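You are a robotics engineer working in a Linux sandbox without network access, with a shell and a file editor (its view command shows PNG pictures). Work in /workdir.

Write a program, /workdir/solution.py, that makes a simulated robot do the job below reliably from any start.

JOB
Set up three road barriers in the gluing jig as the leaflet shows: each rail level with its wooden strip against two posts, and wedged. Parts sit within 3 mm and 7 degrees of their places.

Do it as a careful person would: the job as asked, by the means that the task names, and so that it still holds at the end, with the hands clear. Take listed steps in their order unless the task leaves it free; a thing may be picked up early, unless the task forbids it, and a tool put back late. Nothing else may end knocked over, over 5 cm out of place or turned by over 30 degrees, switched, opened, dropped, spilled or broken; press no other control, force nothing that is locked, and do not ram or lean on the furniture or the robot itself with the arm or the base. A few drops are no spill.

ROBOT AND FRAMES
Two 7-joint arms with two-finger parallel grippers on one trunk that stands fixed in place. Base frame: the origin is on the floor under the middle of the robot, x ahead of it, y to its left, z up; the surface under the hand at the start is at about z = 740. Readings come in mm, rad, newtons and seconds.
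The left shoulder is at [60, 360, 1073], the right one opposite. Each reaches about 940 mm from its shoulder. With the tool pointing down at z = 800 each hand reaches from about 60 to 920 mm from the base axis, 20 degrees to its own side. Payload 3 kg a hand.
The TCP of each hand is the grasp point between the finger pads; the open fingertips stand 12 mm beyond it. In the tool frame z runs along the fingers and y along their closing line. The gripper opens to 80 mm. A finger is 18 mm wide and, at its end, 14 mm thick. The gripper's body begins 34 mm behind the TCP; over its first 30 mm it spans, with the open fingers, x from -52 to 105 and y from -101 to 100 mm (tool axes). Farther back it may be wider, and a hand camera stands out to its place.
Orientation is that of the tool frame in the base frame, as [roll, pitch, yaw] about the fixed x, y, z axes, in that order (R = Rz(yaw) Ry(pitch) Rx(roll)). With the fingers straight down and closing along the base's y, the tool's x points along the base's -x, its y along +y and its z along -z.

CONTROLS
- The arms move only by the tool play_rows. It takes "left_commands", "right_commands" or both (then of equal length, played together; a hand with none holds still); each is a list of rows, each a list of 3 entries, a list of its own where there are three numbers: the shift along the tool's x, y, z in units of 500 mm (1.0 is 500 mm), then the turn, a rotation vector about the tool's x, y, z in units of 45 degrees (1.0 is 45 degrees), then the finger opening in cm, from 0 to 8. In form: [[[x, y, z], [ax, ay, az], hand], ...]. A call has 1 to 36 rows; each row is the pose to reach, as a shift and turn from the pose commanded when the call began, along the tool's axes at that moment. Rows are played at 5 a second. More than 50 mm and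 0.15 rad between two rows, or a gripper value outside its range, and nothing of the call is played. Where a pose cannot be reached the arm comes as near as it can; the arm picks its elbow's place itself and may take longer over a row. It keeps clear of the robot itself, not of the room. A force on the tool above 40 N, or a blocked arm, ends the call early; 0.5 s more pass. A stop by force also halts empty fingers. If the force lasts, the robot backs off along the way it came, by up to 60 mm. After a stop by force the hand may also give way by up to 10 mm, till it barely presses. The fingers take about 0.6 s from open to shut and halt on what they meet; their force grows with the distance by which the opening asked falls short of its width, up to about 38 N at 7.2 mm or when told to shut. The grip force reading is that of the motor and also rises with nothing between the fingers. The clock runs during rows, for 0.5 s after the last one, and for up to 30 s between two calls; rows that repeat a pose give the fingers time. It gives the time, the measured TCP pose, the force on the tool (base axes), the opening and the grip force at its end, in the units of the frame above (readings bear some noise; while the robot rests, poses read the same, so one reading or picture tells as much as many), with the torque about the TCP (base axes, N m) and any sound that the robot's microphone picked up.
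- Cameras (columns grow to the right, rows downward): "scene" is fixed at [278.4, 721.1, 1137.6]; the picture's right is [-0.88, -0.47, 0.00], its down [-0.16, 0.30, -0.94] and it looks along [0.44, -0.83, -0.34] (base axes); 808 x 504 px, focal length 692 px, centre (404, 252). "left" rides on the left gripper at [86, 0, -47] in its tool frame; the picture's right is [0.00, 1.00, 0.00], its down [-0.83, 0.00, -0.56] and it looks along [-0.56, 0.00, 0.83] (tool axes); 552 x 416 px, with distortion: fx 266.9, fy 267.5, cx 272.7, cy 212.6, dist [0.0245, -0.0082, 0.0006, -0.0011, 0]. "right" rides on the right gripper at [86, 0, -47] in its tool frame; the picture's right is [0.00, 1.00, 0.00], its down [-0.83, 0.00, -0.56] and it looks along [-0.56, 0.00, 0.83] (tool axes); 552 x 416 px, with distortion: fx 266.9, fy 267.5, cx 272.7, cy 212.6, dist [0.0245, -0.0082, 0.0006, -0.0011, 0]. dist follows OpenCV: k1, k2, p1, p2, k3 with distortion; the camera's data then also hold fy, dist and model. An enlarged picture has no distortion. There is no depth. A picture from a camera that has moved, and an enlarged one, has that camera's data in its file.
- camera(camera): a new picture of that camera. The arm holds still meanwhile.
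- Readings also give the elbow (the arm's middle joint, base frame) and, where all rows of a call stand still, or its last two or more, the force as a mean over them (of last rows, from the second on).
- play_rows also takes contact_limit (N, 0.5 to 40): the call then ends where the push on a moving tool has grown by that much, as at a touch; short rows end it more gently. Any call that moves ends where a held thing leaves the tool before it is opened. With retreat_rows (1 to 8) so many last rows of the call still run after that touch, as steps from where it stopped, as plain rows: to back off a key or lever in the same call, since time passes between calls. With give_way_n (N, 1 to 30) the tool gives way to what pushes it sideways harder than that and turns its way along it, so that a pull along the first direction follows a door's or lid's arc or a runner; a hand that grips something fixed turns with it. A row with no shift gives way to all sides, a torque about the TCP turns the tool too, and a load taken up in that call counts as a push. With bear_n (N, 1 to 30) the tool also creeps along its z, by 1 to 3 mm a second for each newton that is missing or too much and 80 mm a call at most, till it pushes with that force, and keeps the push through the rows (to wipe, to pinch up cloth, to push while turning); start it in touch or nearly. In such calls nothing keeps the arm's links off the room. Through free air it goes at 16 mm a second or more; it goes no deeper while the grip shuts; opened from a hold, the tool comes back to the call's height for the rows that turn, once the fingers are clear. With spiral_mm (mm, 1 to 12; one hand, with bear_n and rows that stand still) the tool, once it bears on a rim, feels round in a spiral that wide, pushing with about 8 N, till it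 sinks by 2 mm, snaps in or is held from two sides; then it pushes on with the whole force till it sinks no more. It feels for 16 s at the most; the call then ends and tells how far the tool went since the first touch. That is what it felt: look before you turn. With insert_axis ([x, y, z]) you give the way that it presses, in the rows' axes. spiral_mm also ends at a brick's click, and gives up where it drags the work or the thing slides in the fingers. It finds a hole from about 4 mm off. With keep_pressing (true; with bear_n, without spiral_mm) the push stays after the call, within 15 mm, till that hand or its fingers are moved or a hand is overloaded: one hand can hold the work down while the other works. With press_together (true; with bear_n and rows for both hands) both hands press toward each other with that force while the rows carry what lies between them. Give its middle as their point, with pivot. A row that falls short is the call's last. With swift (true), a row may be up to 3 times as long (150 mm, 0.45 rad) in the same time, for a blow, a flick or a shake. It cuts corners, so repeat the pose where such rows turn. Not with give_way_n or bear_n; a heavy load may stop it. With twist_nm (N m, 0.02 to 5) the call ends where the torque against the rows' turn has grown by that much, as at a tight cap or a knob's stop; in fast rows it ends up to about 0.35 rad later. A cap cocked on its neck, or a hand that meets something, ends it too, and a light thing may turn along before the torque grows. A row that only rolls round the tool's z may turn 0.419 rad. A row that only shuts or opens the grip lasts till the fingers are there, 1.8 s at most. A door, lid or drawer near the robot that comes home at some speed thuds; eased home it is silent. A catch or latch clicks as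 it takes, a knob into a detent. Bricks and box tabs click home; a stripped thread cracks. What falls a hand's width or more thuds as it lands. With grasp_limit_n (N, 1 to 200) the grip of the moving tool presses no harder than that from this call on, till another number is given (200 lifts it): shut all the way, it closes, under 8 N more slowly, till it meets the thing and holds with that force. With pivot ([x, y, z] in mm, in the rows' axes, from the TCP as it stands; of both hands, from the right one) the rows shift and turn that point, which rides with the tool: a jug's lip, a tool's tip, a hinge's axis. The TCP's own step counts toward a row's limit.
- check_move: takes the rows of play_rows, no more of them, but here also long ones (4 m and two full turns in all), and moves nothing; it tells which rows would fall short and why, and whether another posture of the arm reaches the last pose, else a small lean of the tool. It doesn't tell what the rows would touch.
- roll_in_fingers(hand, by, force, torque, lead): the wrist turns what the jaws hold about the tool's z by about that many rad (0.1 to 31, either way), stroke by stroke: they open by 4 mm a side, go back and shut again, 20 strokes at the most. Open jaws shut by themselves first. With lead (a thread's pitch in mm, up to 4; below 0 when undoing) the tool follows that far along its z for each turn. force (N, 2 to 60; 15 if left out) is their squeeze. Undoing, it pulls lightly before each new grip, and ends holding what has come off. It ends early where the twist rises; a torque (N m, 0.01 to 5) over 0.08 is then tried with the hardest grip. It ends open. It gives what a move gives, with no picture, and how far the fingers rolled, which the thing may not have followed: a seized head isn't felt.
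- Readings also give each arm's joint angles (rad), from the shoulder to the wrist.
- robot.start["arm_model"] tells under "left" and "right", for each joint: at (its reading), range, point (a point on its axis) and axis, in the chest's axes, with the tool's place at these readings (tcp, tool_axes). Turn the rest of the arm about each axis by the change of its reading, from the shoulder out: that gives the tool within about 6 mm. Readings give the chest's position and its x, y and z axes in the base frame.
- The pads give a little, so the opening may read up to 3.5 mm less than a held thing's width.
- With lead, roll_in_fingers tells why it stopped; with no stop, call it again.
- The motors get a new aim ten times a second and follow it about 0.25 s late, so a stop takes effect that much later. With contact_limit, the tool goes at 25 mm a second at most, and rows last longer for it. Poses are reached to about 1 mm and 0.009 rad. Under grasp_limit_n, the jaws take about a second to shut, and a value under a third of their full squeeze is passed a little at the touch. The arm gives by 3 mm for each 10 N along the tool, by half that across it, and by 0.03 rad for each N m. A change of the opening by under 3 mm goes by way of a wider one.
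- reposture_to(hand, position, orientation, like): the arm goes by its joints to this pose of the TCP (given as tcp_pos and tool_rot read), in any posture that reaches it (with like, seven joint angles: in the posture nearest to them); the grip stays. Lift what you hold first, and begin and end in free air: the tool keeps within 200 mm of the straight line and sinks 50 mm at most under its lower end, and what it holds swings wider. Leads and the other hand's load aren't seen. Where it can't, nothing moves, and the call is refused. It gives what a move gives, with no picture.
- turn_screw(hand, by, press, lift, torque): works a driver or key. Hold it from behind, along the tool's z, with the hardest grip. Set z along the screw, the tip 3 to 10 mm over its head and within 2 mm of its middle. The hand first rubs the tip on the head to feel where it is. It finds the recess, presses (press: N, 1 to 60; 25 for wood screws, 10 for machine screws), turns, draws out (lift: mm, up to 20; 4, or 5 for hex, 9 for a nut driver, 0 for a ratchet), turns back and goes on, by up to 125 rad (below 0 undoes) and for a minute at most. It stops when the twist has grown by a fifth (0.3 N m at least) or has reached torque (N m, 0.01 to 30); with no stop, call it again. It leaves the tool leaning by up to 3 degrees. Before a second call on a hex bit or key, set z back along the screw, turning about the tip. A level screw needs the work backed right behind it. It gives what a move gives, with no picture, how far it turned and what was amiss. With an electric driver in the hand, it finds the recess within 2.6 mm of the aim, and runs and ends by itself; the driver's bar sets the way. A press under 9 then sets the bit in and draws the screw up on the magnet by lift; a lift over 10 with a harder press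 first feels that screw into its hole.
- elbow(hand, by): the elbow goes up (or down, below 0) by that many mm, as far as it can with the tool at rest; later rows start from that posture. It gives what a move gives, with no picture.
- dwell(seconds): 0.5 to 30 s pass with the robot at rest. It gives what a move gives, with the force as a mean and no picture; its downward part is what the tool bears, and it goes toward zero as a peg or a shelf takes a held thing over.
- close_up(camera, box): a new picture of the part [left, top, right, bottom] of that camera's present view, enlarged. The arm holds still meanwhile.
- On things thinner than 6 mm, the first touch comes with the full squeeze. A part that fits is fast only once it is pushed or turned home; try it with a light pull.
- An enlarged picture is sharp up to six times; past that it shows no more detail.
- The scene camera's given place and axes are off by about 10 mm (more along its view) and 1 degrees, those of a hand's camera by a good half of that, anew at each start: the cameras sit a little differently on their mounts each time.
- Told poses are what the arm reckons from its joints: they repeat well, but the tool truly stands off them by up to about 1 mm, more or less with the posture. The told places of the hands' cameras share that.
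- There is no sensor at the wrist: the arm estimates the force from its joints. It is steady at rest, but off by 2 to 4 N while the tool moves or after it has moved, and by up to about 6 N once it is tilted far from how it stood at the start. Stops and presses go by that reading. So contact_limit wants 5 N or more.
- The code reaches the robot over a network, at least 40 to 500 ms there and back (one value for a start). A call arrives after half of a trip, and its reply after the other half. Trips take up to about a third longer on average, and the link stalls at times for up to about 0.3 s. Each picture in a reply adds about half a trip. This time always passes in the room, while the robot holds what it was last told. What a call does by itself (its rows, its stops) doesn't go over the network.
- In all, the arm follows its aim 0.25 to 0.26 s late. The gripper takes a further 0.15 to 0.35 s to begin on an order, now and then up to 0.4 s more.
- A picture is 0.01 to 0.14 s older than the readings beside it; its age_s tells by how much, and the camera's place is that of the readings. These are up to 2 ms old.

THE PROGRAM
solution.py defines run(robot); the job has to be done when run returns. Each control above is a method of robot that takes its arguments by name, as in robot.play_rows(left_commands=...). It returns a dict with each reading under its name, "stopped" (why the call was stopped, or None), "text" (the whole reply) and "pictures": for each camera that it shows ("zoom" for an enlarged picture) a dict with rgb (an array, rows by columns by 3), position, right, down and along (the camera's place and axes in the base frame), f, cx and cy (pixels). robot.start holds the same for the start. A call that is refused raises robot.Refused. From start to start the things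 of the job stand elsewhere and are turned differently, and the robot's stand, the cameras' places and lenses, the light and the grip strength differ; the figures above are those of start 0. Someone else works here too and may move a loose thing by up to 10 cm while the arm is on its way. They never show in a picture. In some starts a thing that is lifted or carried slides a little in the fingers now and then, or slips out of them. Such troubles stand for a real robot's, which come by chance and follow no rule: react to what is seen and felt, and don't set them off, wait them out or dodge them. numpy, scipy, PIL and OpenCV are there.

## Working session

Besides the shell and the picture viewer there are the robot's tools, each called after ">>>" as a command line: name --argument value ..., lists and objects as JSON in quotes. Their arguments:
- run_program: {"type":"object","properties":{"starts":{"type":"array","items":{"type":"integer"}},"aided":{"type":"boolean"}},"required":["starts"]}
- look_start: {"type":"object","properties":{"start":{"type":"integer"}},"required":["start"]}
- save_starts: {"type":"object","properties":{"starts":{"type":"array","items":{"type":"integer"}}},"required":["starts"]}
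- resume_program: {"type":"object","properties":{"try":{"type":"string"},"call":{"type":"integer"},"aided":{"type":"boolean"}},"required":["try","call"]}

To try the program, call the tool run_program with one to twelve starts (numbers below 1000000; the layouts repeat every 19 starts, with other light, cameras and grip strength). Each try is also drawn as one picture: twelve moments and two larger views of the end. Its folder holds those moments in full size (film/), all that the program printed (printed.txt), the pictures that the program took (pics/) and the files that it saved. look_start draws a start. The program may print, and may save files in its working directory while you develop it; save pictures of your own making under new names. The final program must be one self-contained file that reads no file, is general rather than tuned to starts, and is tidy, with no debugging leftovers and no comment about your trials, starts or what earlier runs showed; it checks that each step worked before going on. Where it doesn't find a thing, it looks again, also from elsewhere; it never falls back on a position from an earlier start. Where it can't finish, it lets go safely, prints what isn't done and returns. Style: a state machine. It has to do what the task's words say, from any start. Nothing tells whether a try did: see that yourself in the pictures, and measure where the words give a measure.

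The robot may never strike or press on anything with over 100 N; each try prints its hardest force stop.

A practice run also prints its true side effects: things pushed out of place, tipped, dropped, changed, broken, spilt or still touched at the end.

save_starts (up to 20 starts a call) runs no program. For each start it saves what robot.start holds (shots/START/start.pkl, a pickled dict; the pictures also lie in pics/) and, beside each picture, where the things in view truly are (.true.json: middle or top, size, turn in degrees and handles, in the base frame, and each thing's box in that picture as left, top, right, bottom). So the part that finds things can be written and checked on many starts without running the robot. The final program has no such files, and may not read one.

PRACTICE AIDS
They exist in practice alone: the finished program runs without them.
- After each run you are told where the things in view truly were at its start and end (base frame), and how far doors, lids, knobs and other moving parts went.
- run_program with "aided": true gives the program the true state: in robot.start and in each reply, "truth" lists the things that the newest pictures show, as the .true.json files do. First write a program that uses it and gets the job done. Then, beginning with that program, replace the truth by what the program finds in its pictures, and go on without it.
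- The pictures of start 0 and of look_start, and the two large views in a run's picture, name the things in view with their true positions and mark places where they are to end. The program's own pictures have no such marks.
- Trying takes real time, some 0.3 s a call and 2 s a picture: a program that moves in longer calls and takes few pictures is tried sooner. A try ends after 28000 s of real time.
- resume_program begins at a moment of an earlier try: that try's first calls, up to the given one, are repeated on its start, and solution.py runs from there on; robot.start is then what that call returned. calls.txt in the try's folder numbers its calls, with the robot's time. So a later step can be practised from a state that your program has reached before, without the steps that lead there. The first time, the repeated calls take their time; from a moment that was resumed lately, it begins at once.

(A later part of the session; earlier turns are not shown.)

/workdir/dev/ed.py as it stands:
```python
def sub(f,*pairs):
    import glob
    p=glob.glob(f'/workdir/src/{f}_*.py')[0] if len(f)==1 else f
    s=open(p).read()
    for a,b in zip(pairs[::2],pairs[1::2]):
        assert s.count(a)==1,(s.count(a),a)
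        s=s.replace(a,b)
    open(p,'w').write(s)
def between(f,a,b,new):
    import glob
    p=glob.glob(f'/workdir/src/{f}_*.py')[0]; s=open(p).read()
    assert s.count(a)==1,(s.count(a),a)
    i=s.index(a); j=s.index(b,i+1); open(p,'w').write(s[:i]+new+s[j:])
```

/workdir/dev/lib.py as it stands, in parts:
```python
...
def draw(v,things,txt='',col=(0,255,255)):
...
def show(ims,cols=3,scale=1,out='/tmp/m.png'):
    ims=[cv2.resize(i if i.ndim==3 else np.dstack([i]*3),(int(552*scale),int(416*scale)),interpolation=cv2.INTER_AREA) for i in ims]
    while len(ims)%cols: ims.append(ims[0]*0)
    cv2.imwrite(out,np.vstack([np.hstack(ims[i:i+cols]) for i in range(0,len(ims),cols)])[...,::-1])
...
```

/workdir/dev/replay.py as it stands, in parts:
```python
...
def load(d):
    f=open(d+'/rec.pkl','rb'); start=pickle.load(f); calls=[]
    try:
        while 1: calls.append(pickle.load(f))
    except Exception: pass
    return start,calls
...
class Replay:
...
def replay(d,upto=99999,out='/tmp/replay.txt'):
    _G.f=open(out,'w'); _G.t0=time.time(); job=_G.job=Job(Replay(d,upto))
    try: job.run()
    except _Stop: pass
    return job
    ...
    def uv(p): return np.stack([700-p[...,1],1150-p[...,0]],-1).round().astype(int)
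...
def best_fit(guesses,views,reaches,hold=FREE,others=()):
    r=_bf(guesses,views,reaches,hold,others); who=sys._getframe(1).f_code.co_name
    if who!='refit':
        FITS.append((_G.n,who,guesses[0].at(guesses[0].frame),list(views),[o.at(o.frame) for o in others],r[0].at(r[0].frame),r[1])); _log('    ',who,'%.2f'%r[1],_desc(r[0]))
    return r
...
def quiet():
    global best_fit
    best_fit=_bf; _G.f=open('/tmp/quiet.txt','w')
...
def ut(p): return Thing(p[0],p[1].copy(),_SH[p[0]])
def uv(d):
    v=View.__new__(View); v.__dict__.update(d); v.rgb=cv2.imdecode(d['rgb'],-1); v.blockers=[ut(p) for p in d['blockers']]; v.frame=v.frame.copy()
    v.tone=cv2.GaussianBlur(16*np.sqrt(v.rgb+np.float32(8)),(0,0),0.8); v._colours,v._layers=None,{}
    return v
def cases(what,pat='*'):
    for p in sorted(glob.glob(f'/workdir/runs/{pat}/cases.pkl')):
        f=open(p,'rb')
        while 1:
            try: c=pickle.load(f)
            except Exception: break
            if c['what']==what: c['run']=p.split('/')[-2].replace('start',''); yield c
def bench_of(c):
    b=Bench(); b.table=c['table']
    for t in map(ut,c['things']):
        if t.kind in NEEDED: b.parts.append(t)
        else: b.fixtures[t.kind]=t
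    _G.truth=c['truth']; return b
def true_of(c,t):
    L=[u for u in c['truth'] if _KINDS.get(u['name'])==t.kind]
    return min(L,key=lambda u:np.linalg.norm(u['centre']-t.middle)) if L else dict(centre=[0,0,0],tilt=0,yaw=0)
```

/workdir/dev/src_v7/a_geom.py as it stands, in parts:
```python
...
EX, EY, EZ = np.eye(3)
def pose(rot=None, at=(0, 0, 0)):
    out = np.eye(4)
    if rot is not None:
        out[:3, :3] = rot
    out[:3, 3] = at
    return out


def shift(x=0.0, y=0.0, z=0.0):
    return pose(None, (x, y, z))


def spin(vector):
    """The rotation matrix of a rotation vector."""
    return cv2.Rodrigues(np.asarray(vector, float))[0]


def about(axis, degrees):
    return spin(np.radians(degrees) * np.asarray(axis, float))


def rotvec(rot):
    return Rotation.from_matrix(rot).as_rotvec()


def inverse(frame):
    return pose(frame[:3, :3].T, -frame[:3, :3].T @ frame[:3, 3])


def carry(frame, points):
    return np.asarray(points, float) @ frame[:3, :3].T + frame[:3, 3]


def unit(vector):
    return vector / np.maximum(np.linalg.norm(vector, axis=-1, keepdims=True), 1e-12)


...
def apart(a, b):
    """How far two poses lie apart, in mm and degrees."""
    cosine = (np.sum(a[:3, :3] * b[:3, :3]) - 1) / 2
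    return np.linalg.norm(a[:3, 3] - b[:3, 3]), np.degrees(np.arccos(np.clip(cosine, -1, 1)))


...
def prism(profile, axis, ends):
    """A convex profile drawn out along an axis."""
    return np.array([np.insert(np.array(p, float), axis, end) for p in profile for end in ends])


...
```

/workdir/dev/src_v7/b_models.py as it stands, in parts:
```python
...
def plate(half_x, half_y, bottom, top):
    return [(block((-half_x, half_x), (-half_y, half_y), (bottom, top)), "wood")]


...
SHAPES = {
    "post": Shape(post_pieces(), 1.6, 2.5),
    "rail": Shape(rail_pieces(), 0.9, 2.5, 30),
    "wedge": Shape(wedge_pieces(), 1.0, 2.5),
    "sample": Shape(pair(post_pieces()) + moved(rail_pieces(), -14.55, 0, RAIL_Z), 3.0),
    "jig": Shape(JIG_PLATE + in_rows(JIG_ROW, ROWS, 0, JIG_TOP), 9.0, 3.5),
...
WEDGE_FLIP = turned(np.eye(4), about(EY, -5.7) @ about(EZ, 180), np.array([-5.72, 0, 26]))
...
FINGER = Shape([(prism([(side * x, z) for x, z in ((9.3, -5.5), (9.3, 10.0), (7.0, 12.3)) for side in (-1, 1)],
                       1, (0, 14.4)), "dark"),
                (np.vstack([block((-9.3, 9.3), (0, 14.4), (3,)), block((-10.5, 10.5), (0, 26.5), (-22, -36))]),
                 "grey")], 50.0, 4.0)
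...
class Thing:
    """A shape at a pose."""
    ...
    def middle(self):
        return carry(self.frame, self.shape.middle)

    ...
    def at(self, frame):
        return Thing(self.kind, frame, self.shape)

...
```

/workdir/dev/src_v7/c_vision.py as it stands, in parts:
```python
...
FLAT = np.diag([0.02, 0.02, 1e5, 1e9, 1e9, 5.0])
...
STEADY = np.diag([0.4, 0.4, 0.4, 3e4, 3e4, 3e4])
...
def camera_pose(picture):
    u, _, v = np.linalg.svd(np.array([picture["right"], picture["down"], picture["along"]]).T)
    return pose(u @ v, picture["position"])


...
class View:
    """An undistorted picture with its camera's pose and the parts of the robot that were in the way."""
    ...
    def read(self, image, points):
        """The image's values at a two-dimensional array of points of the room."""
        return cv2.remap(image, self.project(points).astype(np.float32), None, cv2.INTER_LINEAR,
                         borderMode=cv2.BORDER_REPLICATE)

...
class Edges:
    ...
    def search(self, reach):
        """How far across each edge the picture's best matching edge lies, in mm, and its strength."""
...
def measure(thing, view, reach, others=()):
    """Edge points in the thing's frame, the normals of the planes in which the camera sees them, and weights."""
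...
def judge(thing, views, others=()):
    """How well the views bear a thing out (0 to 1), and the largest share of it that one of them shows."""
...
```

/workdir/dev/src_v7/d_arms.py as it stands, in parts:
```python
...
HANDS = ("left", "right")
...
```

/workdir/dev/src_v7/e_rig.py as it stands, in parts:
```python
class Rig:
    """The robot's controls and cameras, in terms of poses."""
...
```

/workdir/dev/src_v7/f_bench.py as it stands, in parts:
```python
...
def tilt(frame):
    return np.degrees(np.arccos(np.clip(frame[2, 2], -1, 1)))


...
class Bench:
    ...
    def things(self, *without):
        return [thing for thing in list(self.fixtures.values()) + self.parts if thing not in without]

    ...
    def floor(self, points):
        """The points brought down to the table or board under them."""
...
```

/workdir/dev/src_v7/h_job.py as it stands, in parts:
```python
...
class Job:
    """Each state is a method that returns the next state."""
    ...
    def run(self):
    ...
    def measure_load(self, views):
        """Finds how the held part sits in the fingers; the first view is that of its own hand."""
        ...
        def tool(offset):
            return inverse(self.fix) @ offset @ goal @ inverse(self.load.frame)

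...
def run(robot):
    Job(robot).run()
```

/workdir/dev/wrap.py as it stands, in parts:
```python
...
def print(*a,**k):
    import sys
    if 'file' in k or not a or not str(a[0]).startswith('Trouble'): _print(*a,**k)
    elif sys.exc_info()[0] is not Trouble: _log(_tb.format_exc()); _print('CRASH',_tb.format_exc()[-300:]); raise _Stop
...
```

```bash
cd /workdir; export OMP_NUM_THREADS=1; ls runs/*/cases.pkl | tr '\n' ' '; cat dev/b_load.py | head -60; cat > /tmp/wf.py <<'E'
exec(open('/workdir/dev/replay.py').read()); quiet()
rows=[]
for c in cases('recheck',sys.argv[1]):
    if not c['truth']: continue
    b=bench_of(c); part=b.things()[c['index']]
    if part.kind!='wedge': continue
    u=true_of(c,part)
    if u['tilt']>1 or np.linalg.norm(u['centre']-part.middle)>6 or tilt(part.frame)>8: continue
    v=uv(c['views'][0]); others=b.things(part)
    R=about(EZ,u['yaw']+90); z=b.floor([part.middle])[0,2]
    out=[]
    for T in (R,R@about(EZ,180)):
        g=Thing('wedge',pose(T,np.r_[part.middle[:2],z]-T@(-6.4,0,0)))
        out.append(best_fit([g],[v],(3,1.5,.8),FLAT,others))
    ray=unit(carry(inverse(out[0][0].frame),v.eye)-(-6,0,26))
    rows.append((out[0][1]-out[1][1],c['run'],c['n'],out[0][1],np.linalg.norm(v.eye-part.middle),ray,judge(out[0][0],[v],others)[1]))
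rows.sort(key=lambda r:r[0])
d=np.array([r[0] for r in rows]); print(len(d),np.percentile(d,[0,2,5,25,50,75,100]))
d=np.array([r[0] for r in rows if r[4]<200]); print('close',len(d),np.percentile(d,[0,2,5,25,50,75,100]))
for r in rows[:10]: print('%.2f %s %d right %.2f dist %.0f ray %s share %.2f'%r)
E
python3 /tmp/wf.py '01*' > /tmp/o1 & python3 /tmp/wf.py '02*' >/tmp/o2 & wait; cat /tmp/o1 /tmp/o2
```

```text
runs/015_start0/cases.pkl runs/015_start1/cases.pkl runs/015_start3/cases.pkl runs/015_start4/cases.pkl runs/016_start1/cases.pkl runs/016_start5/cases.pkl runs/016_start6/cases.pkl runs/016_start7/cases.pkl runs/017_start2/cases.pkl runs/017_start5/cases.pkl runs/017_start7/cases.pkl runs/017_start8/cases.pkl runs/018_start19/cases.pkl runs/018_start22/cases.pkl runs/018_start23/cases.pkl runs/018_start25/cases.pkl runs/019_start10/cases.pkl runs/019_start11/cases.pkl runs/019_start9/cases.pkl runs/021_start11/cases.pkl runs/021_start12/cases.pkl runs/021_start17/cases.pkl runs/021_start18/cases.pkl exec(open('/workdir/dev/replay.py').read()); quiet()
import collections
def offset(c,b):
    J=[u for u in c['truth'] if u['name']=='gluing jig']
    return np.r_[b.jig.frame[:2,3]-J[0]['centre'][:2],b.table-740] if J else np.zeros(3)
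def bench_load(kinds=('post','rail','wedge'),pat='*',slip=False,every=1,verbose=True):
    R=collections.defaultdict(list); rng=np.random.default_rng(1); t0=time.time()
    for i,c in enumerate(cases('load',pat)):
        r=rng.uniform(-1,1,3)
        if c['load'][0] not in kinds or i%every or not c['truth']: continue
        job=Job.__new__(Job); job.bench=b=bench_of(c); job.load=ut(c['load']); V=[uv(v) for v in c['views']]
        if len(V)==2 and job.register(V[1],[job.load.at(V[0].tool@job.load.frame)]) is None: print('unregistered',c['run'],c['n'])
        if slip and len(V)==2 and job.load.at(V[0].tool@job.load.frame).bottom<b.table+(22 if job.load.kind!='rail' else 45): continue
        if slip: job.load.frame=pose(about(EY,14*r[0]),(8*r[1],0,8*r[2]))@job.load.frame
        try: s=job.measure_load(V)
        except Trouble: print('TROUBLE',c['run'],c['n']); continue
        u=true_of(c,s); C=carry(s.frame,s.shape.corners); e=s.middle-offset(c,b)-u['centre']; t=tilt(s.frame)
        dt=min(abs(t-u['tilt']),abs(180-t-u['tilt'])); m=judge(s,V,b.things())[0]
        R[s.kind,len(V)].append((*e,np.linalg.norm(e),dt,m))
        if verbose and(np.linalg.norm(e)>2.5 or dt>3): print('  ',c['run'],c['n'],s.kind,len(V),e.round(1),round(dt,1),round(m,2))
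    for k,v in sorted(R.items()):
        v=np.array(v); print(k,len(v),'bias',np.median(v[:,:3],0),'d med %.2f p90 %.2f'%tuple(np.percentile(v[:,3],[50,90])),'bad',int(((v[:,3]>2.5)|(v[:,4]>3)).sum()),'tilt p90 %.1f'%np.percentile(v[:,4],90),'merit min %.2f med %.2f'%(v[:,5].min(),np.median(v[:,5])))
    print('s',round(time.time()-t0))
def marks(v,t,reach,others=(),half=90):
    """enlarged crop with model points (cyan) and found edges (yellow)"""
    e=Edges(t,v,1.2/v.scale(t.middle)); e.keep(v.open_to(e.points,others)); off,st=e.search(reach)
    c=np.clip(v.project(t.middle).round().astype(int),(half,half*3//4),v.size-(half,half*3//4)); k=276/half
    im=crop(v,v.rgb,t.middle,half)
    for p,q,s,w in zip(v.project(e.points),v.project(e.points+off[:,None]*e.across),st,e.weights):
        a,b=(tuple(((x-c+(half,half*3//4)+.5)*k).round().astype(int).tolist()) for x in (p,q))
        if w>.1:
            cv2.circle(im,a,1,(0,255,255),-1)
            if s>3: cv2.line(im,a,b,(255,255,0))
    return im
def err(c,b,s):
    u=true_of(c,s); C=carry(s.frame,s.shape.corners); e=s.middle-u['centre']; t=tilt(s.frame)
    return e,min(abs(t-u['tilt']),abs(180-t-u['tilt']))
def bench_recheck(kinds=('post','rail','wedge'),pat='*',verbose=True):
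    """each part's state is carried from one case to the next"""
    R=collections.defaultdict(list); t0=time.time(); state={}
    for c in cases('recheck',pat):
        b=bench_of(c); p=b.things()[c['index']]
        if p.kind not in kinds or not c['truth']: continue
        v=uv(c['views'][0]); p.views=[uv(d) for d in c['old']]
        key=c['old'] and c['old'][-1]['rgb'].tobytes()[-200:]
        if key and key in state: p.frame,p.views,p.doubtful=state.pop(key)
        elif key: p.frame=b.refit(p,p.views,(2,1,.6),b.things(p))[0].frame
        ok=b.update(p,v); state[c['views'][0]['rgb'].tobytes()[-200:]]=p.frame,p.views,p.doubtful
        m,sh=judge(p,[v],b.things(p)); e,dt=err(c,b,p); d=np.linalg.norm(e)
        if sh<.3 or d>30 and ok and m>.7: continue
        if ok: R[p.kind,bool(np.linalg.norm(v.eye-p.middle)<200)].append((*e,d,dt,m))
        if verbose and(not ok or d>3 or dt>3.5 or p.doubtful or m<.55): print('  ',c['run'],c['n'],p.kind,ok,'doubt' if p.doubtful else '',len(p.views),e.round(1),'tilt',round(tilt(p.frame)),round(dt,1),round(m,2))
    for k,v in sorted(R.items()):
        v=np.array(v); print(k,len(v),'bias',np.median(v[:,:3],0),'d med %.2f p90 %.2f'%tuple(np.percentile(v[:,3],[50,90])),'bad',int(((v[:,3]>3)|(v[:,4]>3.5)).sum()),'merit min %.2f med %.2f'%(v[:,5].min(),np.median(v[:,5])))
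    print('s',round(time.time()-t0))
110 [-0.05 -0.02 -0.    0.15  0.23  0.38  0.55]
close 49 [-0.02 -0.    0.05  0.17  0.2   0.23  0.29]
-0.05 015_0 76 right 0.81 dist 366 ray [-0.6   0.07  0.8 ] share 0.78
-0.02 015_0 74 right 0.93 dist 355 ray [-0.57  0.    0.82] share 0.83
-0.02 018_19 518 right 0.89 dist 155 ray [-0.56  0.02  0.83] share 0.83
-0.00 018_19 144 right 0.84 dist 359 ray [-0.6   0.07  0.8 ] share 0.79
-0.00 015_0 485 right 0.93 dist 432 ray [-0.82 -0.03  0.58] share 0.79
-0.00 017_8 149 right 0.96 dist 346 ray [-0.56  0.    0.83] share 0.82
0.00 018_19 541 right 0.79 dist 153 ray [-0.68  0.01  0.73] share 0.82
0.01 018_19 142 right 0.91 dist 349 ray [-0.57  0.    0.82] share 0.86
0.01 017_8 148 right 0.91 dist 315 ray [-0.41  0.    0.91] share 0.82
0.02 018_19 143 right 0.88 dist 317 ray [-0.42 -0.    0.91] share 0.85
29 [-0.01  0.    0.01  0.07  0.16  0.25  0.5 ]
close 13 [-0.01  0.    0.02  0.08  0.12  0.23  0.26]
-0.01 021_18 543 right 0.79 dist 165 ray [ 0.51 -0.    0.86] share 1.00
0.01 021_17 153 right 0.94 dist 405 ray [-0.66 -0.    0.75] share 0.82
0.02 021_12 164 right 0.95 dist 372 ray [-0.59  0.03  0.81] share 0.80
0.02 021_17 154 right 0.94 dist 366 ray [-0.55 -0.    0.84] share 0.83
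0.02 021_18 160 right 0.94 dist 386 ray [-0.67  0.01  0.74] share 0.80
0.05 021_18 621 right 0.65 dist 143 ray [ 0.9  -0.    0.44] share 1.00
0.07 021_11 144 right 0.93 dist 389 ray [-0.68  0.01  0.74] share 0.82
0.07 021_18 574 right 0.86 dist 154 ray [-0.53  0.02  0.85] share 0.82
0.08 021_11 639 right 0.78 dist 149 ray [-0.76  0.02  0.65] share 0.78
0.09 021_18 209 right 0.86 dist 313 ray [-0.39 -0.09  0.92] share 0.84
```

```bash
cd /workdir; export OMP_NUM_THREADS=1; cat > /tmp/wf2.py <<'E'
exec(open('/workdir/dev/replay.py').read()); quiet()
rows=[]
for c in cases('load',sys.argv[1]):
    if c['load'][0]!='wedge' or not c['truth']: continue
    job=Job.__new__(Job); job.bench=b=bench_of(c); job.load=ut(c['load']); V=[uv(v) for v in c['views']]
    exp=V[0].tool@job.load.frame
    try: s=job.measure_load(V)
    except Trouble: continue
    o=b.things()
    a=best_fit([s],V,(1,.6),STEADY,o); f=best_fit([s.at(s.frame@WEDGE_FLIP)],V,(1,.6),STEADY,o)
    rot=np.degrees(rotvec(exp[:3,:3].T@s.frame[:3,:3]))[1]
    rows.append((a[1]-f[1],c['run'],c['n'],a[1],len(V),s.bottom-b.table,rot))
rows.sort(key=lambda r:r[0])
d=np.array([r[0] for r in rows]); print(len(d),np.percentile(d,[0,2,5,25,50,75,100]))
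print('rot',sorted(round(r[6],1) for r in rows if abs(r[6])>1.5))
for r in rows[:8]: print('%.3f %s %d right %.2f views %d h %.0f rot %.1f'%r)
E
python3 /tmp/wf2.py '01*' > /tmp/o1 & python3 /tmp/wf2.py '02*' >/tmp/o2 & wait; cat /tmp/o1 /tmp/o2 | sed 's/np.float64//g'
```

```text
157 [-0.06 -0.03 -0.    0.05  0.08  0.1   0.23]
rot [(1.7), (1.9), (1.9), (2.1), (2.4), (2.5), (2.7), (2.9), (3.2), (3.4), (5.7)]
-0.059 015_0 467 right 0.83 views 1 h 13 rot 1.2
-0.059 017_2 518 right 0.57 views 2 h 98 rot 0.4
-0.049 015_0 428 right 0.71 views 2 h 45 rot 2.1
-0.028 015_0 542 right 0.88 views 1 h 98 rot 0.6
-0.023 018_22 517 right 0.83 views 2 h 97 rot -0.4
-0.016 017_2 521 right 0.65 views 2 h 12 rot 0.5
-0.012 015_3 468 right 0.93 views 1 h 12 rot 0.5
-0.009 015_0 544 right 0.87 views 1 h 11 rot 0.8
40 [-0.11 -0.08 -0.03  0.04  0.07  0.09  0.16]
rot [(-2.2), (6.3)]
-0.112 021_18 590 right 0.73 views 2 h 17 rot -0.1
-0.075 021_18 587 right 0.83 views 2 h 44 rot 0.4
-0.023 021_17 625 right 0.77 views 2 h 43 rot -0.1
-0.019 021_18 556 right 0.84 views 2 h 44 rot 0.3
-0.016 021_18 234 right 0.80 views 2 h 12 rot 0.1
-0.014 021_18 584 right 0.80 views 2 h 97 rot 6.3
-0.007 021_18 231 right 0.76 views 2 h 99 rot -2.2
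0.027 021_18 559 right 0.78 views 2 h 17 rot 0.5
```

```bash
cd /workdir; export OMP_NUM_THREADS=1; grep -h -E 'sight_jaws' runs/01[5-9]_*/log.txt runs/021*/log.txt | awk '{print $4}' | sort | uniq -c | tr '\n' ';'; for r in runs/01[5-9]_* runs/021*; do echo $r $(grep 'END jig' $r/log.txt | sed -E 's/.*\[ *([^]]*)\].*/\1/' | awk '{print $3-765.6}') $(grep mount $r/log.txt | sed -E 's/.*mount [a-z]* (\[[^]]*\]).*/\1/'); done; cat > /tmp/cal.py <<'E'
exec(open('/workdir/dev/replay.py').read())
_sm=solve_mounts
def solve_mounts(s,j):
    for v,_ in s: v._layers={}
    pickle.dump((s,j),open('/tmp/sight_%s.pk'%sys.argv[1],'wb')); raise _Stop
replay('/workdir/runs/'+sys.argv[1])
s,j=pickle.load(open('/tmp/sight_%s.pk'%sys.argv[1],'rb'))
show([draw(v,[t],v.hand) for v,t in s[:4]],2)
E
rm -f /tmp/m.png; python3 /tmp/cal.py 021_start18
```

```text
      1 0.48;      2 0.57;      1 0.58;      3 0.59;      3 0.60;     16 0.61;     44 0.62;     27 0.63;      5 0.64;      4 0.65;runs/015_start0 0.9 [ 0.5 -3.27 1.28] [ 1.36 -1.07 -8.58]
runs/015_start1 0.6 [-1.44 -1.69 5.19] [-1.95 -4.25 -7.53]
runs/015_start3 1.1 [ 1.89 -2.17 -1.04] [ 1.5 5.18 -6.39]
runs/015_start4 0.4 [ 2.29 -1.42 -6.57] [ 4.57 -0.19 2.95]
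runs/016_start1 0.8 [-1.48 -1.7 5.18] [-2. -4.32 -7.52]
runs/016_start5 0.4 [ 0.71 1.81 -13.9 ] [ 0.84 -2.6 3.24]
runs/016_start6 0.5 [-2.09 -2.51 -2.62] [-0.96 1.57 9.82]
runs/016_start7 0.3 [ 0.84 -0.06 15.55] [ -1.54 1.34 -11.62]
runs/017_start2 0.7 [-6.68 0.12 -4.18] [ 1.92 2.89 17.81]
runs/017_start5 0.3 [ 0.65 1.77 -13.89] [ 0.8 -2.59 3.25]
runs/017_start7 0.2 [ 0.84 -0.05 15.53] [ -1.53 1.4 -11.62]
runs/017_start8 0 [1.44 2.12 9.3 ] [-1.41 -2.41 7.09]
runs/018_start19 -1 [-0.94 -1.47 7.87] [ 1.57 -5.72 8.21]
runs/018_start22 -0.3 [ 2.11 -9.34 4.44] [4.46 4.54 4.45]
runs/018_start23 0.5 [ 4.39 0.41 -14.34] [-5.85 3.46 -2.65]
runs/018_start25 -0.1 [ 6.84 -3.94 -3.2 ] [ 5.59 -2.99 -7.92]
runs/019_start10 0.1 [ 1.32 -5.62 9.93] [ 4.2 3.14 -8.34]
runs/019_start11 0.5 [ 3.32 -1.99 9.14] [-2.09 4.61 7.34]
runs/019_start12 0 [ 4.23 0.68 -6.84] [ 4.54 4.68 -3.69]
runs/019_start9 0 [-3.89 -0.29 -3.05] [ 2.57 -0.1 -14.24]
runs/021_start11 0.9 [ 3.34 -2.13 9.22] [-2.2 4.47 7.4 ]
runs/021_start12 -0.2 [ 4.07 0.05 -6.36] [ 5.42 4.72 -3.58]
runs/021_start17 0.3 [ -1.85 1.04 -10.16] [-2.47 5.43 -2.44]
runs/021_start18 2 [3.87 0.02 9.82] [ 0.55 1.51 -0.82]
```

View /tmp/m.png

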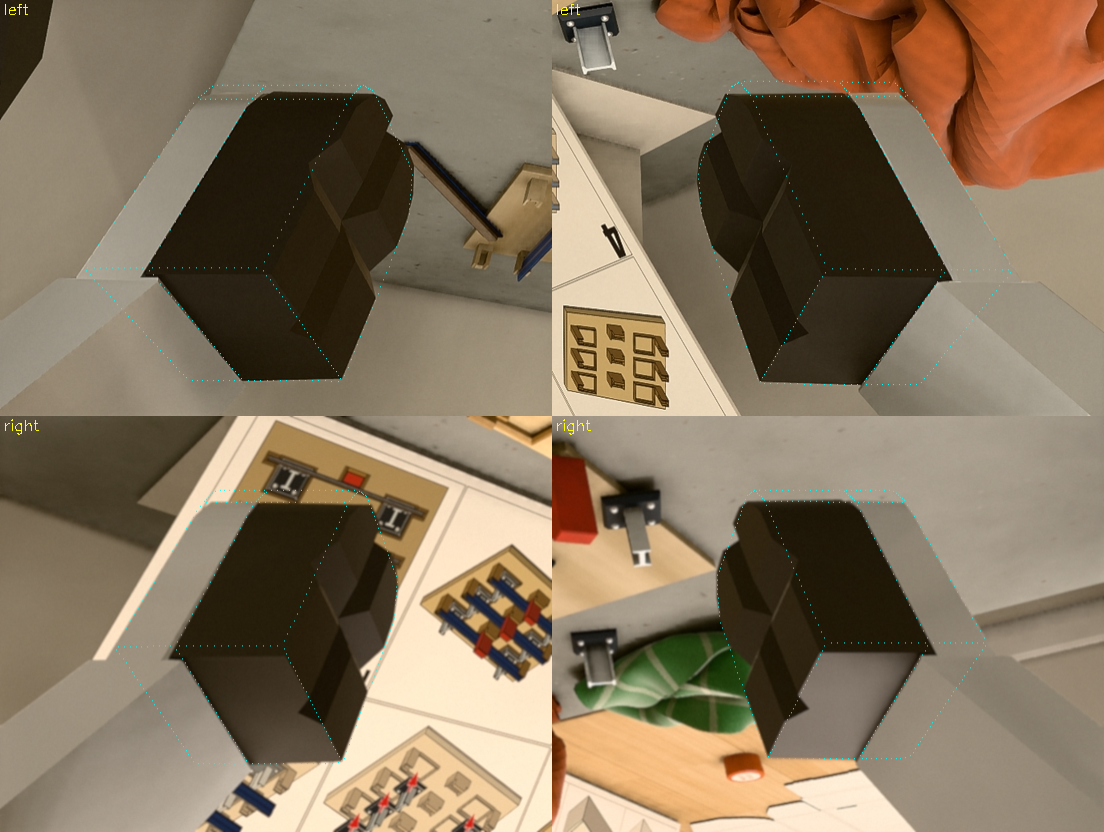

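```bash
cd /workdir; export OMP_NUM_THREADS=1; (for r in 021_start11 021_start12; do python3 /tmp/cal.py $r; done) & (for r in 019_start9 019_start10; do SRC=/workdir/dev/src_v6 python3 /tmp/cal.py $r 2>&1 | tail -1; done) & wait; rm -f /tmp/m.png; python3 /tmp/cal.py 021_start17; ls /tmp/sight_*
```

```text
AttributeError: type object 'Job' has no attribute 'clear_before_jig'
AttributeError: type object 'Job' has no attribute 'clear_before_jig'
/tmp/sight_021_start11.pk
/tmp/sight_021_start12.pk
/tmp/sight_021_start17.pk
/tmp/sight_021_start18.pk
```

View /tmp/m.png

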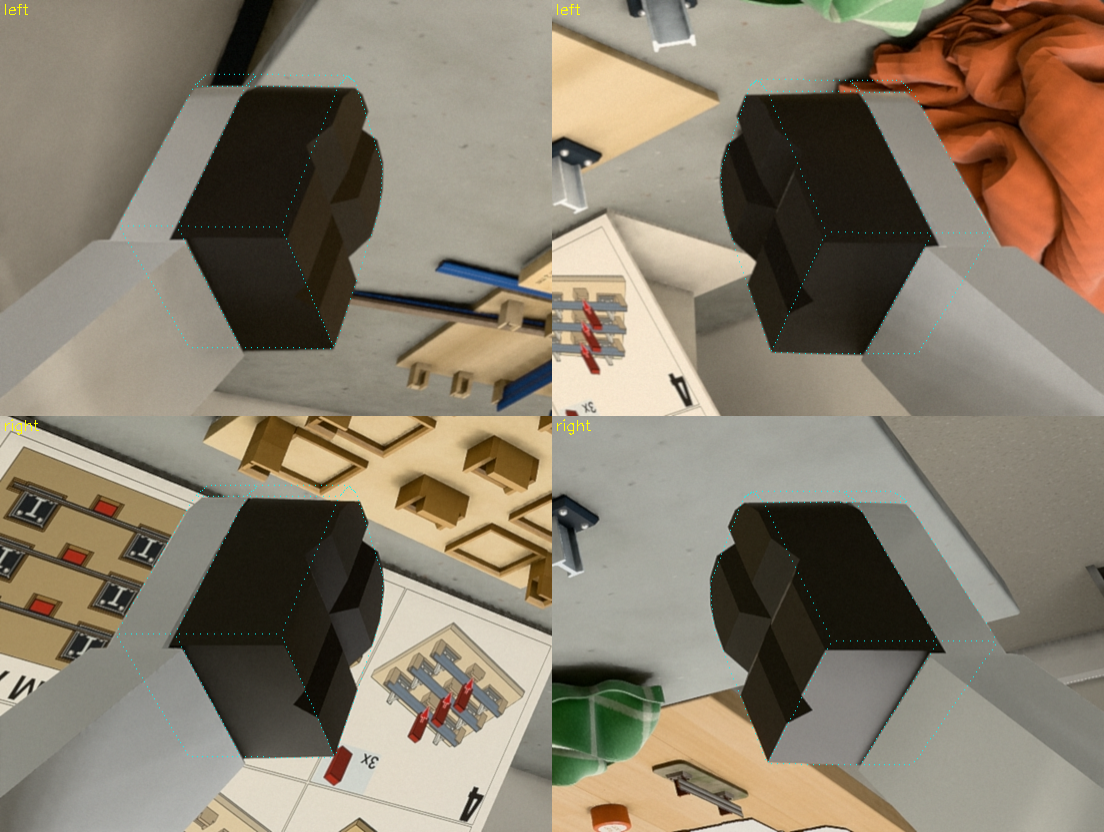

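```bash
cd /workdir; export OMP_NUM_THREADS=1; cat > dev/b_cal.py <<'E'
"""calibration sightings of earlier runs"""
exec(open('/workdir/dev/replay.py').read()); quiet()
import re,json
RUNS='015_start0 016_start1 017_start2 015_start3 015_start4 017_start5 016_start6 017_start7 017_start8 019_start9 019_start10 021_start11 021_start12 021_start17 021_start18 018_start19 018_start22 018_start23 018_start25'.split()
def harvest(run):
    d='/workdir/runs/'+run; L=open(d+'/log.txt').read()
    n=int(re.search(r'^ *(\d+) +\d+ FIND_FIX',L,re.M).group(1)); M={}
    for h,a,b in re.findall(r'mount (\w+) \[(.*?)\] \[(.*?)\]',L): M[h]=pose(spin(np.radians(np.array(b.split(),float))),np.array(a.split(),float))
    f=open(d+'/rec.pkl','rb'); pickle.load(f); P=[]
    for i in range(n):
        name,k,o=pickle.load(f)
        if name=='close_up': P.append((k['camera'],o['pictures']['zoom']))
    s=int(run.split('start')[1])%19
    for p in glob.glob(f'/workdir/shots/{s}/pics/*.true.json'):
        T=json.load(open(p)); T=T if isinstance(T,list) else T['things']
        for t in T:
            if t['name']=='gluing jig': J=pose(about(EZ,t['yaw']+90),(*t['centre'][:2],740))
    return dict(run=run,mounts=M,pics=P,jig=J)
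if not os.path.exists('/tmp/cals.pk'): pickle.dump([harvest(r) for r in RUNS],open('/tmp/cals.pk','wb'))
CALS=pickle.load(open('/tmp/cals.pk','rb'))
def views_of(c,mounts=None):
    mounts=mounts or c['mounts']; jaws,jig=[],[]
    for h,p in c['pics']:
        p=dict(p,rgb=cv2.imdecode(p['rgb'],-1)); tool=camera_pose(p)@inverse(Rig.CAMERA)
        first=sum(v.hand==h for v in jaws)<2
        v=View(p,h,mounts[h],np.ones(3)*(1.04,1,.93),[] if first else [Thing('finger',tool@pose(about(EZ,t))@shift(y=40),FINGER) for t in(0,180)]); v.tool=tool
        (jaws if first else jig).append(v)
    return jaws,jig
E
cat > /tmp/c1.py <<'E'
exec(open('/workdir/dev/b_cal.py').read())
# mounts from the jig views alone, with the true jig pose
out=[]
for c in CALS:
    jaws,V=views_of(c); T=[]
    for v in V:
        seen,m=best_fit([Thing('jig',c['jig'])],[v],(4,2.5,1.5,.8))
        if m<.45: continue
        p,n,w=measure(seen,v,.8); e=((carry(seen.frame,p)-v.eye)*n).sum(1); w=w/(1+(e/.25)**2); w=np.sqrt(w/w.sum())
        T.append((v.hand,v.told,p,n@v.frame[:3,:3]*w[:,None]))
    M={}; s=c['run']
    for h in HANDS:
        def err(x): return np.concatenate([(carry(inverse(told@pose(spin(x[3:]/300),x[:3]))@c['jig'],p)*n).sum(1) for hh,told,p,n in T if hh==h])
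        r=least_squares(err,np.zeros(6)); M[h]=pose(spin(r.x[3:]/300),r.x[:3]); s+='  %s d %s rms %.2f'%(h[0],r.x[:3]-c['mounts'][h][:3,3],np.sqrt(2*r.cost/sum(t[0]==h for t in T)))
    print(s); out.append((M,T))
pickle.dump(out,open('/tmp/c1.pk','wb'))
D=np.array([M[h][:3,3]-c['mounts'][h][:3,3] for (M,T),c in zip(out,CALS) for h in HANDS]); print(D.mean(0),D.std(0))
E
python3 /tmp/c1.py
```

```text
015_start0  l d [-1.48 -0.05  0.  ] rms 0.34  r d [-0.01  1.21 -0.05] rms 0.47
016_start1  l d [-0.93  0.29  0.17] rms 0.26  r d [1.58 0.1  0.13] rms 0.41
017_start2  l d [-0.29 -0.45  0.92] rms 0.30  r d [ 0.34 -0.38  0.27] rms 0.25
015_start3  l d [-1.01 -1.16  0.37] rms 0.73  r d [-1.76 -2.19  2.91] rms 0.78
015_start4  l d [ 0.72 -0.21  0.59] rms 0.35  r d [-0.82 -1.47  1.02] rms 0.38
017_start5  l d [-0.52  0.29 -0.03] rms 0.33  r d [-0.16 -1.15  0.86] rms 0.35
016_start6  l d [-0.98 -0.26  0.57] rms 0.26  r d [-0.21  1.03 -0.11] rms 0.31
017_start7  l d [-0.36  0.06  0.05] rms 0.26  r d [-0.89 -1.04  0.65] rms 0.41
017_start8  l d [1.82 0.36 0.12] rms 0.34  r d [ 0.56 -1.81  0.8 ] rms 0.45
019_start9  l d [-0.23 -0.73  0.51] rms 0.28  r d [-2.11 -2.03 -0.16] rms 0.71
019_start10  l d [-0.9   0.79 -0.52] rms 0.32  r d [-1.08 -0.69  0.46] rms 0.32
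021_start11  l d [ 0.61  1.03 -0.87] rms 0.45  r d [-1.52 -2.28  1.53] rms 0.55
021_start12  l d [-0.61  0.88 -0.37] rms 0.31  r d [-1.   -1.02  0.22] rms 0.38
021_start17  l d [-0.45  0.18  0.15] rms 0.32  r d [-0.85 -1.88  0.26] rms 0.49
021_start18  l d [-1.52  0.24 -0.11] rms 0.41  r d [ 1.    2.16 -0.56] rms 0.50
018_start19  l d [ 1.73  1.22 -1.56] rms 0.62  r d [-1.8  -0.3  -0.36] rms 0.44
018_start22  l d [-0.12  0.76 -0.38] rms 0.29  r d [-0.19  0.45 -0.52] rms 0.37
018_start23  l d [ 0.62 -0.14  0.56] rms 0.27  r d [-0.92 -1.55  1.05] rms 0.40
018_start25  l d [ 0.66  0.4  -0.19] rms 0.27  r d [ 0.47 -0.66  0.43] rms 0.27
[-0.33 -0.26  0.23] [0.97 1.05 0.73]
```

```bash
cd /workdir; export OMP_NUM_THREADS=1; grep -A5 SET_DOWN runs/021_start18/log.txt | grep 'stopped' | sed -E 's/stopped.*short/short/' | cut -c1-120; cat > /tmp/c2.py <<'E'
exec(open('/workdir/dev/b_cal.py').read())
O=pickle.load(open('/tmp/c1.pk','rb'))
# average pictures of the pad, unwrapped onto planes of the tool frame
ims={k:[] for k in('front','base')}
for (M,T),c in zip(O,CALS):
    jaws,_=views_of(c)
    for v in jaws:
        side=np.sign((inverse(v.tool)@v.frame)[:3,:3]@np.r_[(v.size/2-v.centre)/v.f,1])[1]
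        ys=side*np.arange(38,58,.04)
        P=np.dstack(np.meshgrid([8.6],ys,np.arange(15,-9,-.04),indexing='ij')).reshape(len(ys),3,-1).transpose(2,0,1)
        ims['front'].append(v.read(v.rgb,carry(v.tool,P)))
        X,Y=np.meshgrid(np.arange(11,-13,-.04),ys,indexing='ij'); P=np.dstack([X,Y,0*X-5.1])
        ims['base'].append(v.read(v.rgb,carry(v.tool,P)))
out=[]
for k,top in(('front',15),('base',11)):
    im=(np.sqrt(np.mean(ims[k],0)/255)*255).astype(np.uint8).copy()
    for y in range(38,58,2): cv2.putText(im,str(y),((y-38)*25,12),0,.4,(255,255,0)); im[::6,(y-38)*25]=(0,255,255)
    for z in range(top-1,top-24,-2): cv2.putText(im,str(z),(0,(top-z)*25),0,.4,(255,255,0)); im[(top-z)*25,::6]=(0,255,255)
    out.append(im)
cv2.imwrite('/tmp/m.png',np.hstack(out)[...,::-1])
E
rm -f /tmp/m.png; python3 /tmp/c2.py
```

```text
(no output)
```

View /tmp/m.png

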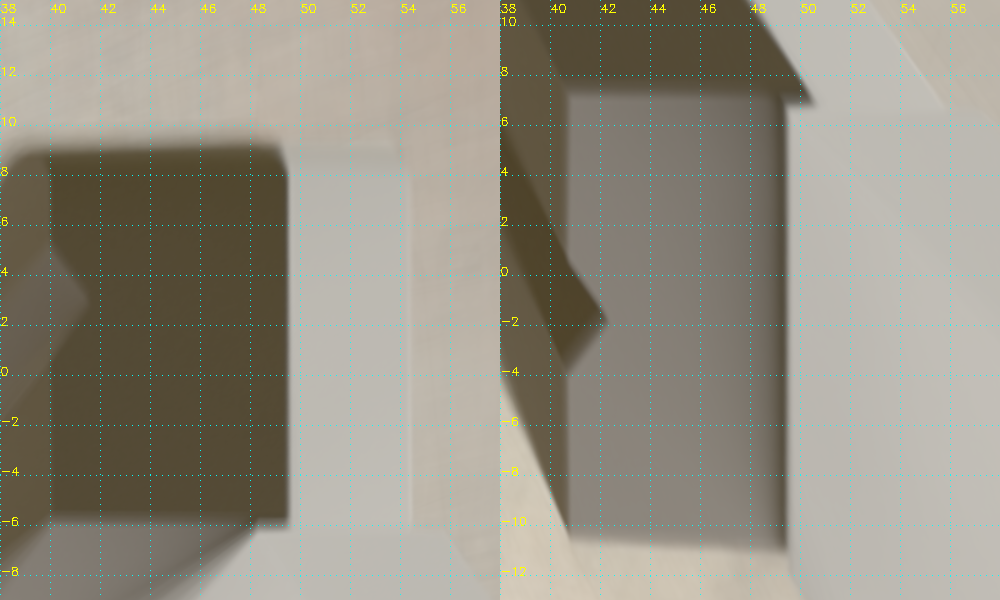

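```bash
cd /workdir; export OMP_NUM_THREADS=1; cat > /tmp/c3.py <<'E'
exec(open('/workdir/dev/b_cal.py').read())
E=[];ms=[]
for c in CALS:
    jaws,V=views_of(c); S=[]; m=[]
    for h in HANDS:
        vs=[v for v in jaws if v.hand==h]; seen,merit=best_fit([Thing('jaws',vs[0].tool)],vs,(1.5,1,.5)); S+=[(v,seen) for v in vs]; m.append(merit)
    for v in V:
        seen,merit=best_fit([Thing('jig',c['jig'])],[v],(4,2.5,1.5,.8))
        if merit>.45: S.append((v,seen))
    M,J=solve_mounts(S,Thing('jig',c['jig'].copy())); E.append(J[:3,3]-c['jig'][:3,3]); ms+=m
E=np.array(E); print('z',E[:,2].round(1)); print('mean',E.mean(0),'sd',E.std(0),'jaw merit',np.percentile(ms,[0,50,100]))
E
SRC=/workdir/dev/src_v7 python3 /tmp/c3.py > /tmp/o1 &
cat > /tmp/e.py <<'E'
exec(open('/workdir/dev/ed.py').read())
between('b','    profile = [(8.6, -5.1)','def plate(','''    pad = [(side * x, z) for x, z in ((8.8, -6.0), (8.8, 8.0), (7.2, 10.2), (3.5, 12.0)) for side in (-1, 1)]
    back = [(0.977 * x, z - 0.2) for x, z in pad]
    return [(prism(profile, 1, (side * inner, side * outer)), material) for side in (-1, 1)
            for profile, inner, outer, material in ((pad, 39.9, 49.4, "dark"), (back, 48.2, 54.4, "grey"))]


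''')
E
sleep 3; python3 /tmp/e.py; python3 /tmp/c3.py > /tmp/o2 & wait; cat /tmp/o1 /tmp/o2
```

```text
z [ 0.9  0.8  0.7  1.1  0.5  0.3  0.5  0.2  0.1 -0.   0.1  0.9 -0.2  0.3  0.7 -1.  -0.3  0.4 -0.1]
mean [-0.03  0.32  0.32] sd [0.54 0.53 0.5 ] jaw merit [0.36 0.61 0.66]
z [ 0.8  0.6  0.7  1.   0.4  0.2  0.5  0.3  0.2 -0.1  0.1  0.9 -0.3  0.2  0.7 -0.9 -0.1  0.2 -0.2]
mean [0.   0.32 0.28] sd [0.55 0.52 0.47] jaw merit [0.45 0.68 0.71]
```

```bash
cd /workdir; export OMP_NUM_THREADS=1; cat > /tmp/c4.py <<'E'
exec(open('/workdir/dev/replay.py').read()); quiet()
for r in ('18','17','11'):
    S,j=pickle.load(open(f'/tmp/sight_021_start{r}.pk','rb'))
    for v,t in S: t.shape=SHAPES[t.kind]
    j.shape=SHAPES['jig']
    for it in range(3):
        M,J=solve_mounts(S,j); j=j.at(J); S2=[]; s=''
        for v,t in S:
            new=v.told@M[v.hand]; t=t.at(new@inverse(v.frame)@t.frame); v.frame=new
            exp=j if t.kind=='jig' else t.at(v.tool)
            a=judge(t,[v])[0]; b=best_fit([exp],[v],(2.5,1.5,.8) if t.kind=='jig' else (1.5,1,.5)); s+=' %s%.2f/%.2f(%.1f)'%(v.hand[0],a,b[1],apart(b[0].frame,exp.frame)[0])
            S2.append((v,b[0]))
        print(r,J[:3,3],M['left'][:3,3],M['right'][:3,3]); S=S2
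        if r=='18': print(s)
E
python3 /tmp/c4.py
```

```text
18 [ 690.12 -121.03  742.01] [3.78 0.21 9.68] [ 0.57  1.58 -0.75]
 l0.58/0.71(0.5) l0.63/0.69(0.4) r0.66/0.68(0.9) r0.51/0.54(0.5) l0.70/0.84(0.6) r0.56/0.74(2.5) l0.81/0.81(1.5) l0.81/0.81(0.5) l0.84/0.83(1.1) l0.79/0.79(1.0) r0.71/0.71(2.0) r0.76/0.76(1.1) r0.62/0.78(1.4) r0.56/0.67(1.7)
18 [ 690.28 -120.7   740.78] [3.5  0.63 9.48] [ 0.55  2.04 -0.99]
 l0.71/0.71(0.5) l0.69/0.69(0.5) r0.68/0.68(0.9) r0.54/0.54(0.5) l0.84/0.85(1.0) r0.74/0.74(0.7) l0.81/0.81(0.7) l0.81/0.81(0.4) l0.83/0.83(0.7) l0.79/0.79(0.8) r0.71/0.71(0.7) r0.76/0.75(0.3) r0.78/0.78(0.5) r0.67/0.67(0.3)
18 [ 690.29 -120.69  740.76] [3.5  0.63 9.48] [ 0.56  2.04 -1.  ]
 l0.71/0.71(0.5) l0.69/0.69(0.5) r0.68/0.68(0.9) r0.54/0.54(0.5) l0.85/0.85(1.0) r0.74/0.74(0.7) l0.81/0.81(0.7) l0.81/0.81(0.4) l0.83/0.84(0.8) l0.79/0.79(0.8) r0.71/0.71(0.7) r0.75/0.75(0.3) r0.78/0.78(0.5) r0.67/0.67(0.3)
17 [ 789.87 -168.79  740.23] [-1.81  1.11 -9.94] [-2.41  5.5  -2.34]
17 [ 789.86 -168.82  740.21] [-1.8  1.1 -9.9] [-2.35  5.51 -2.31]
17 [ 789.86 -168.82  740.2 ] [-1.8  1.1 -9.9] [-2.35  5.51 -2.31]
11 [789.2  -19.06 740.94] [ 3.29 -1.94  9.09] [-2.16  4.55  7.35]
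11 [789.2  -19.01 740.94] [ 3.18 -1.76  8.98] [-2.17  4.63  7.33]
11 [789.2  -19.   740.94] [ 3.18 -1.76  8.98] [-2.17  4.64  7.33]
```

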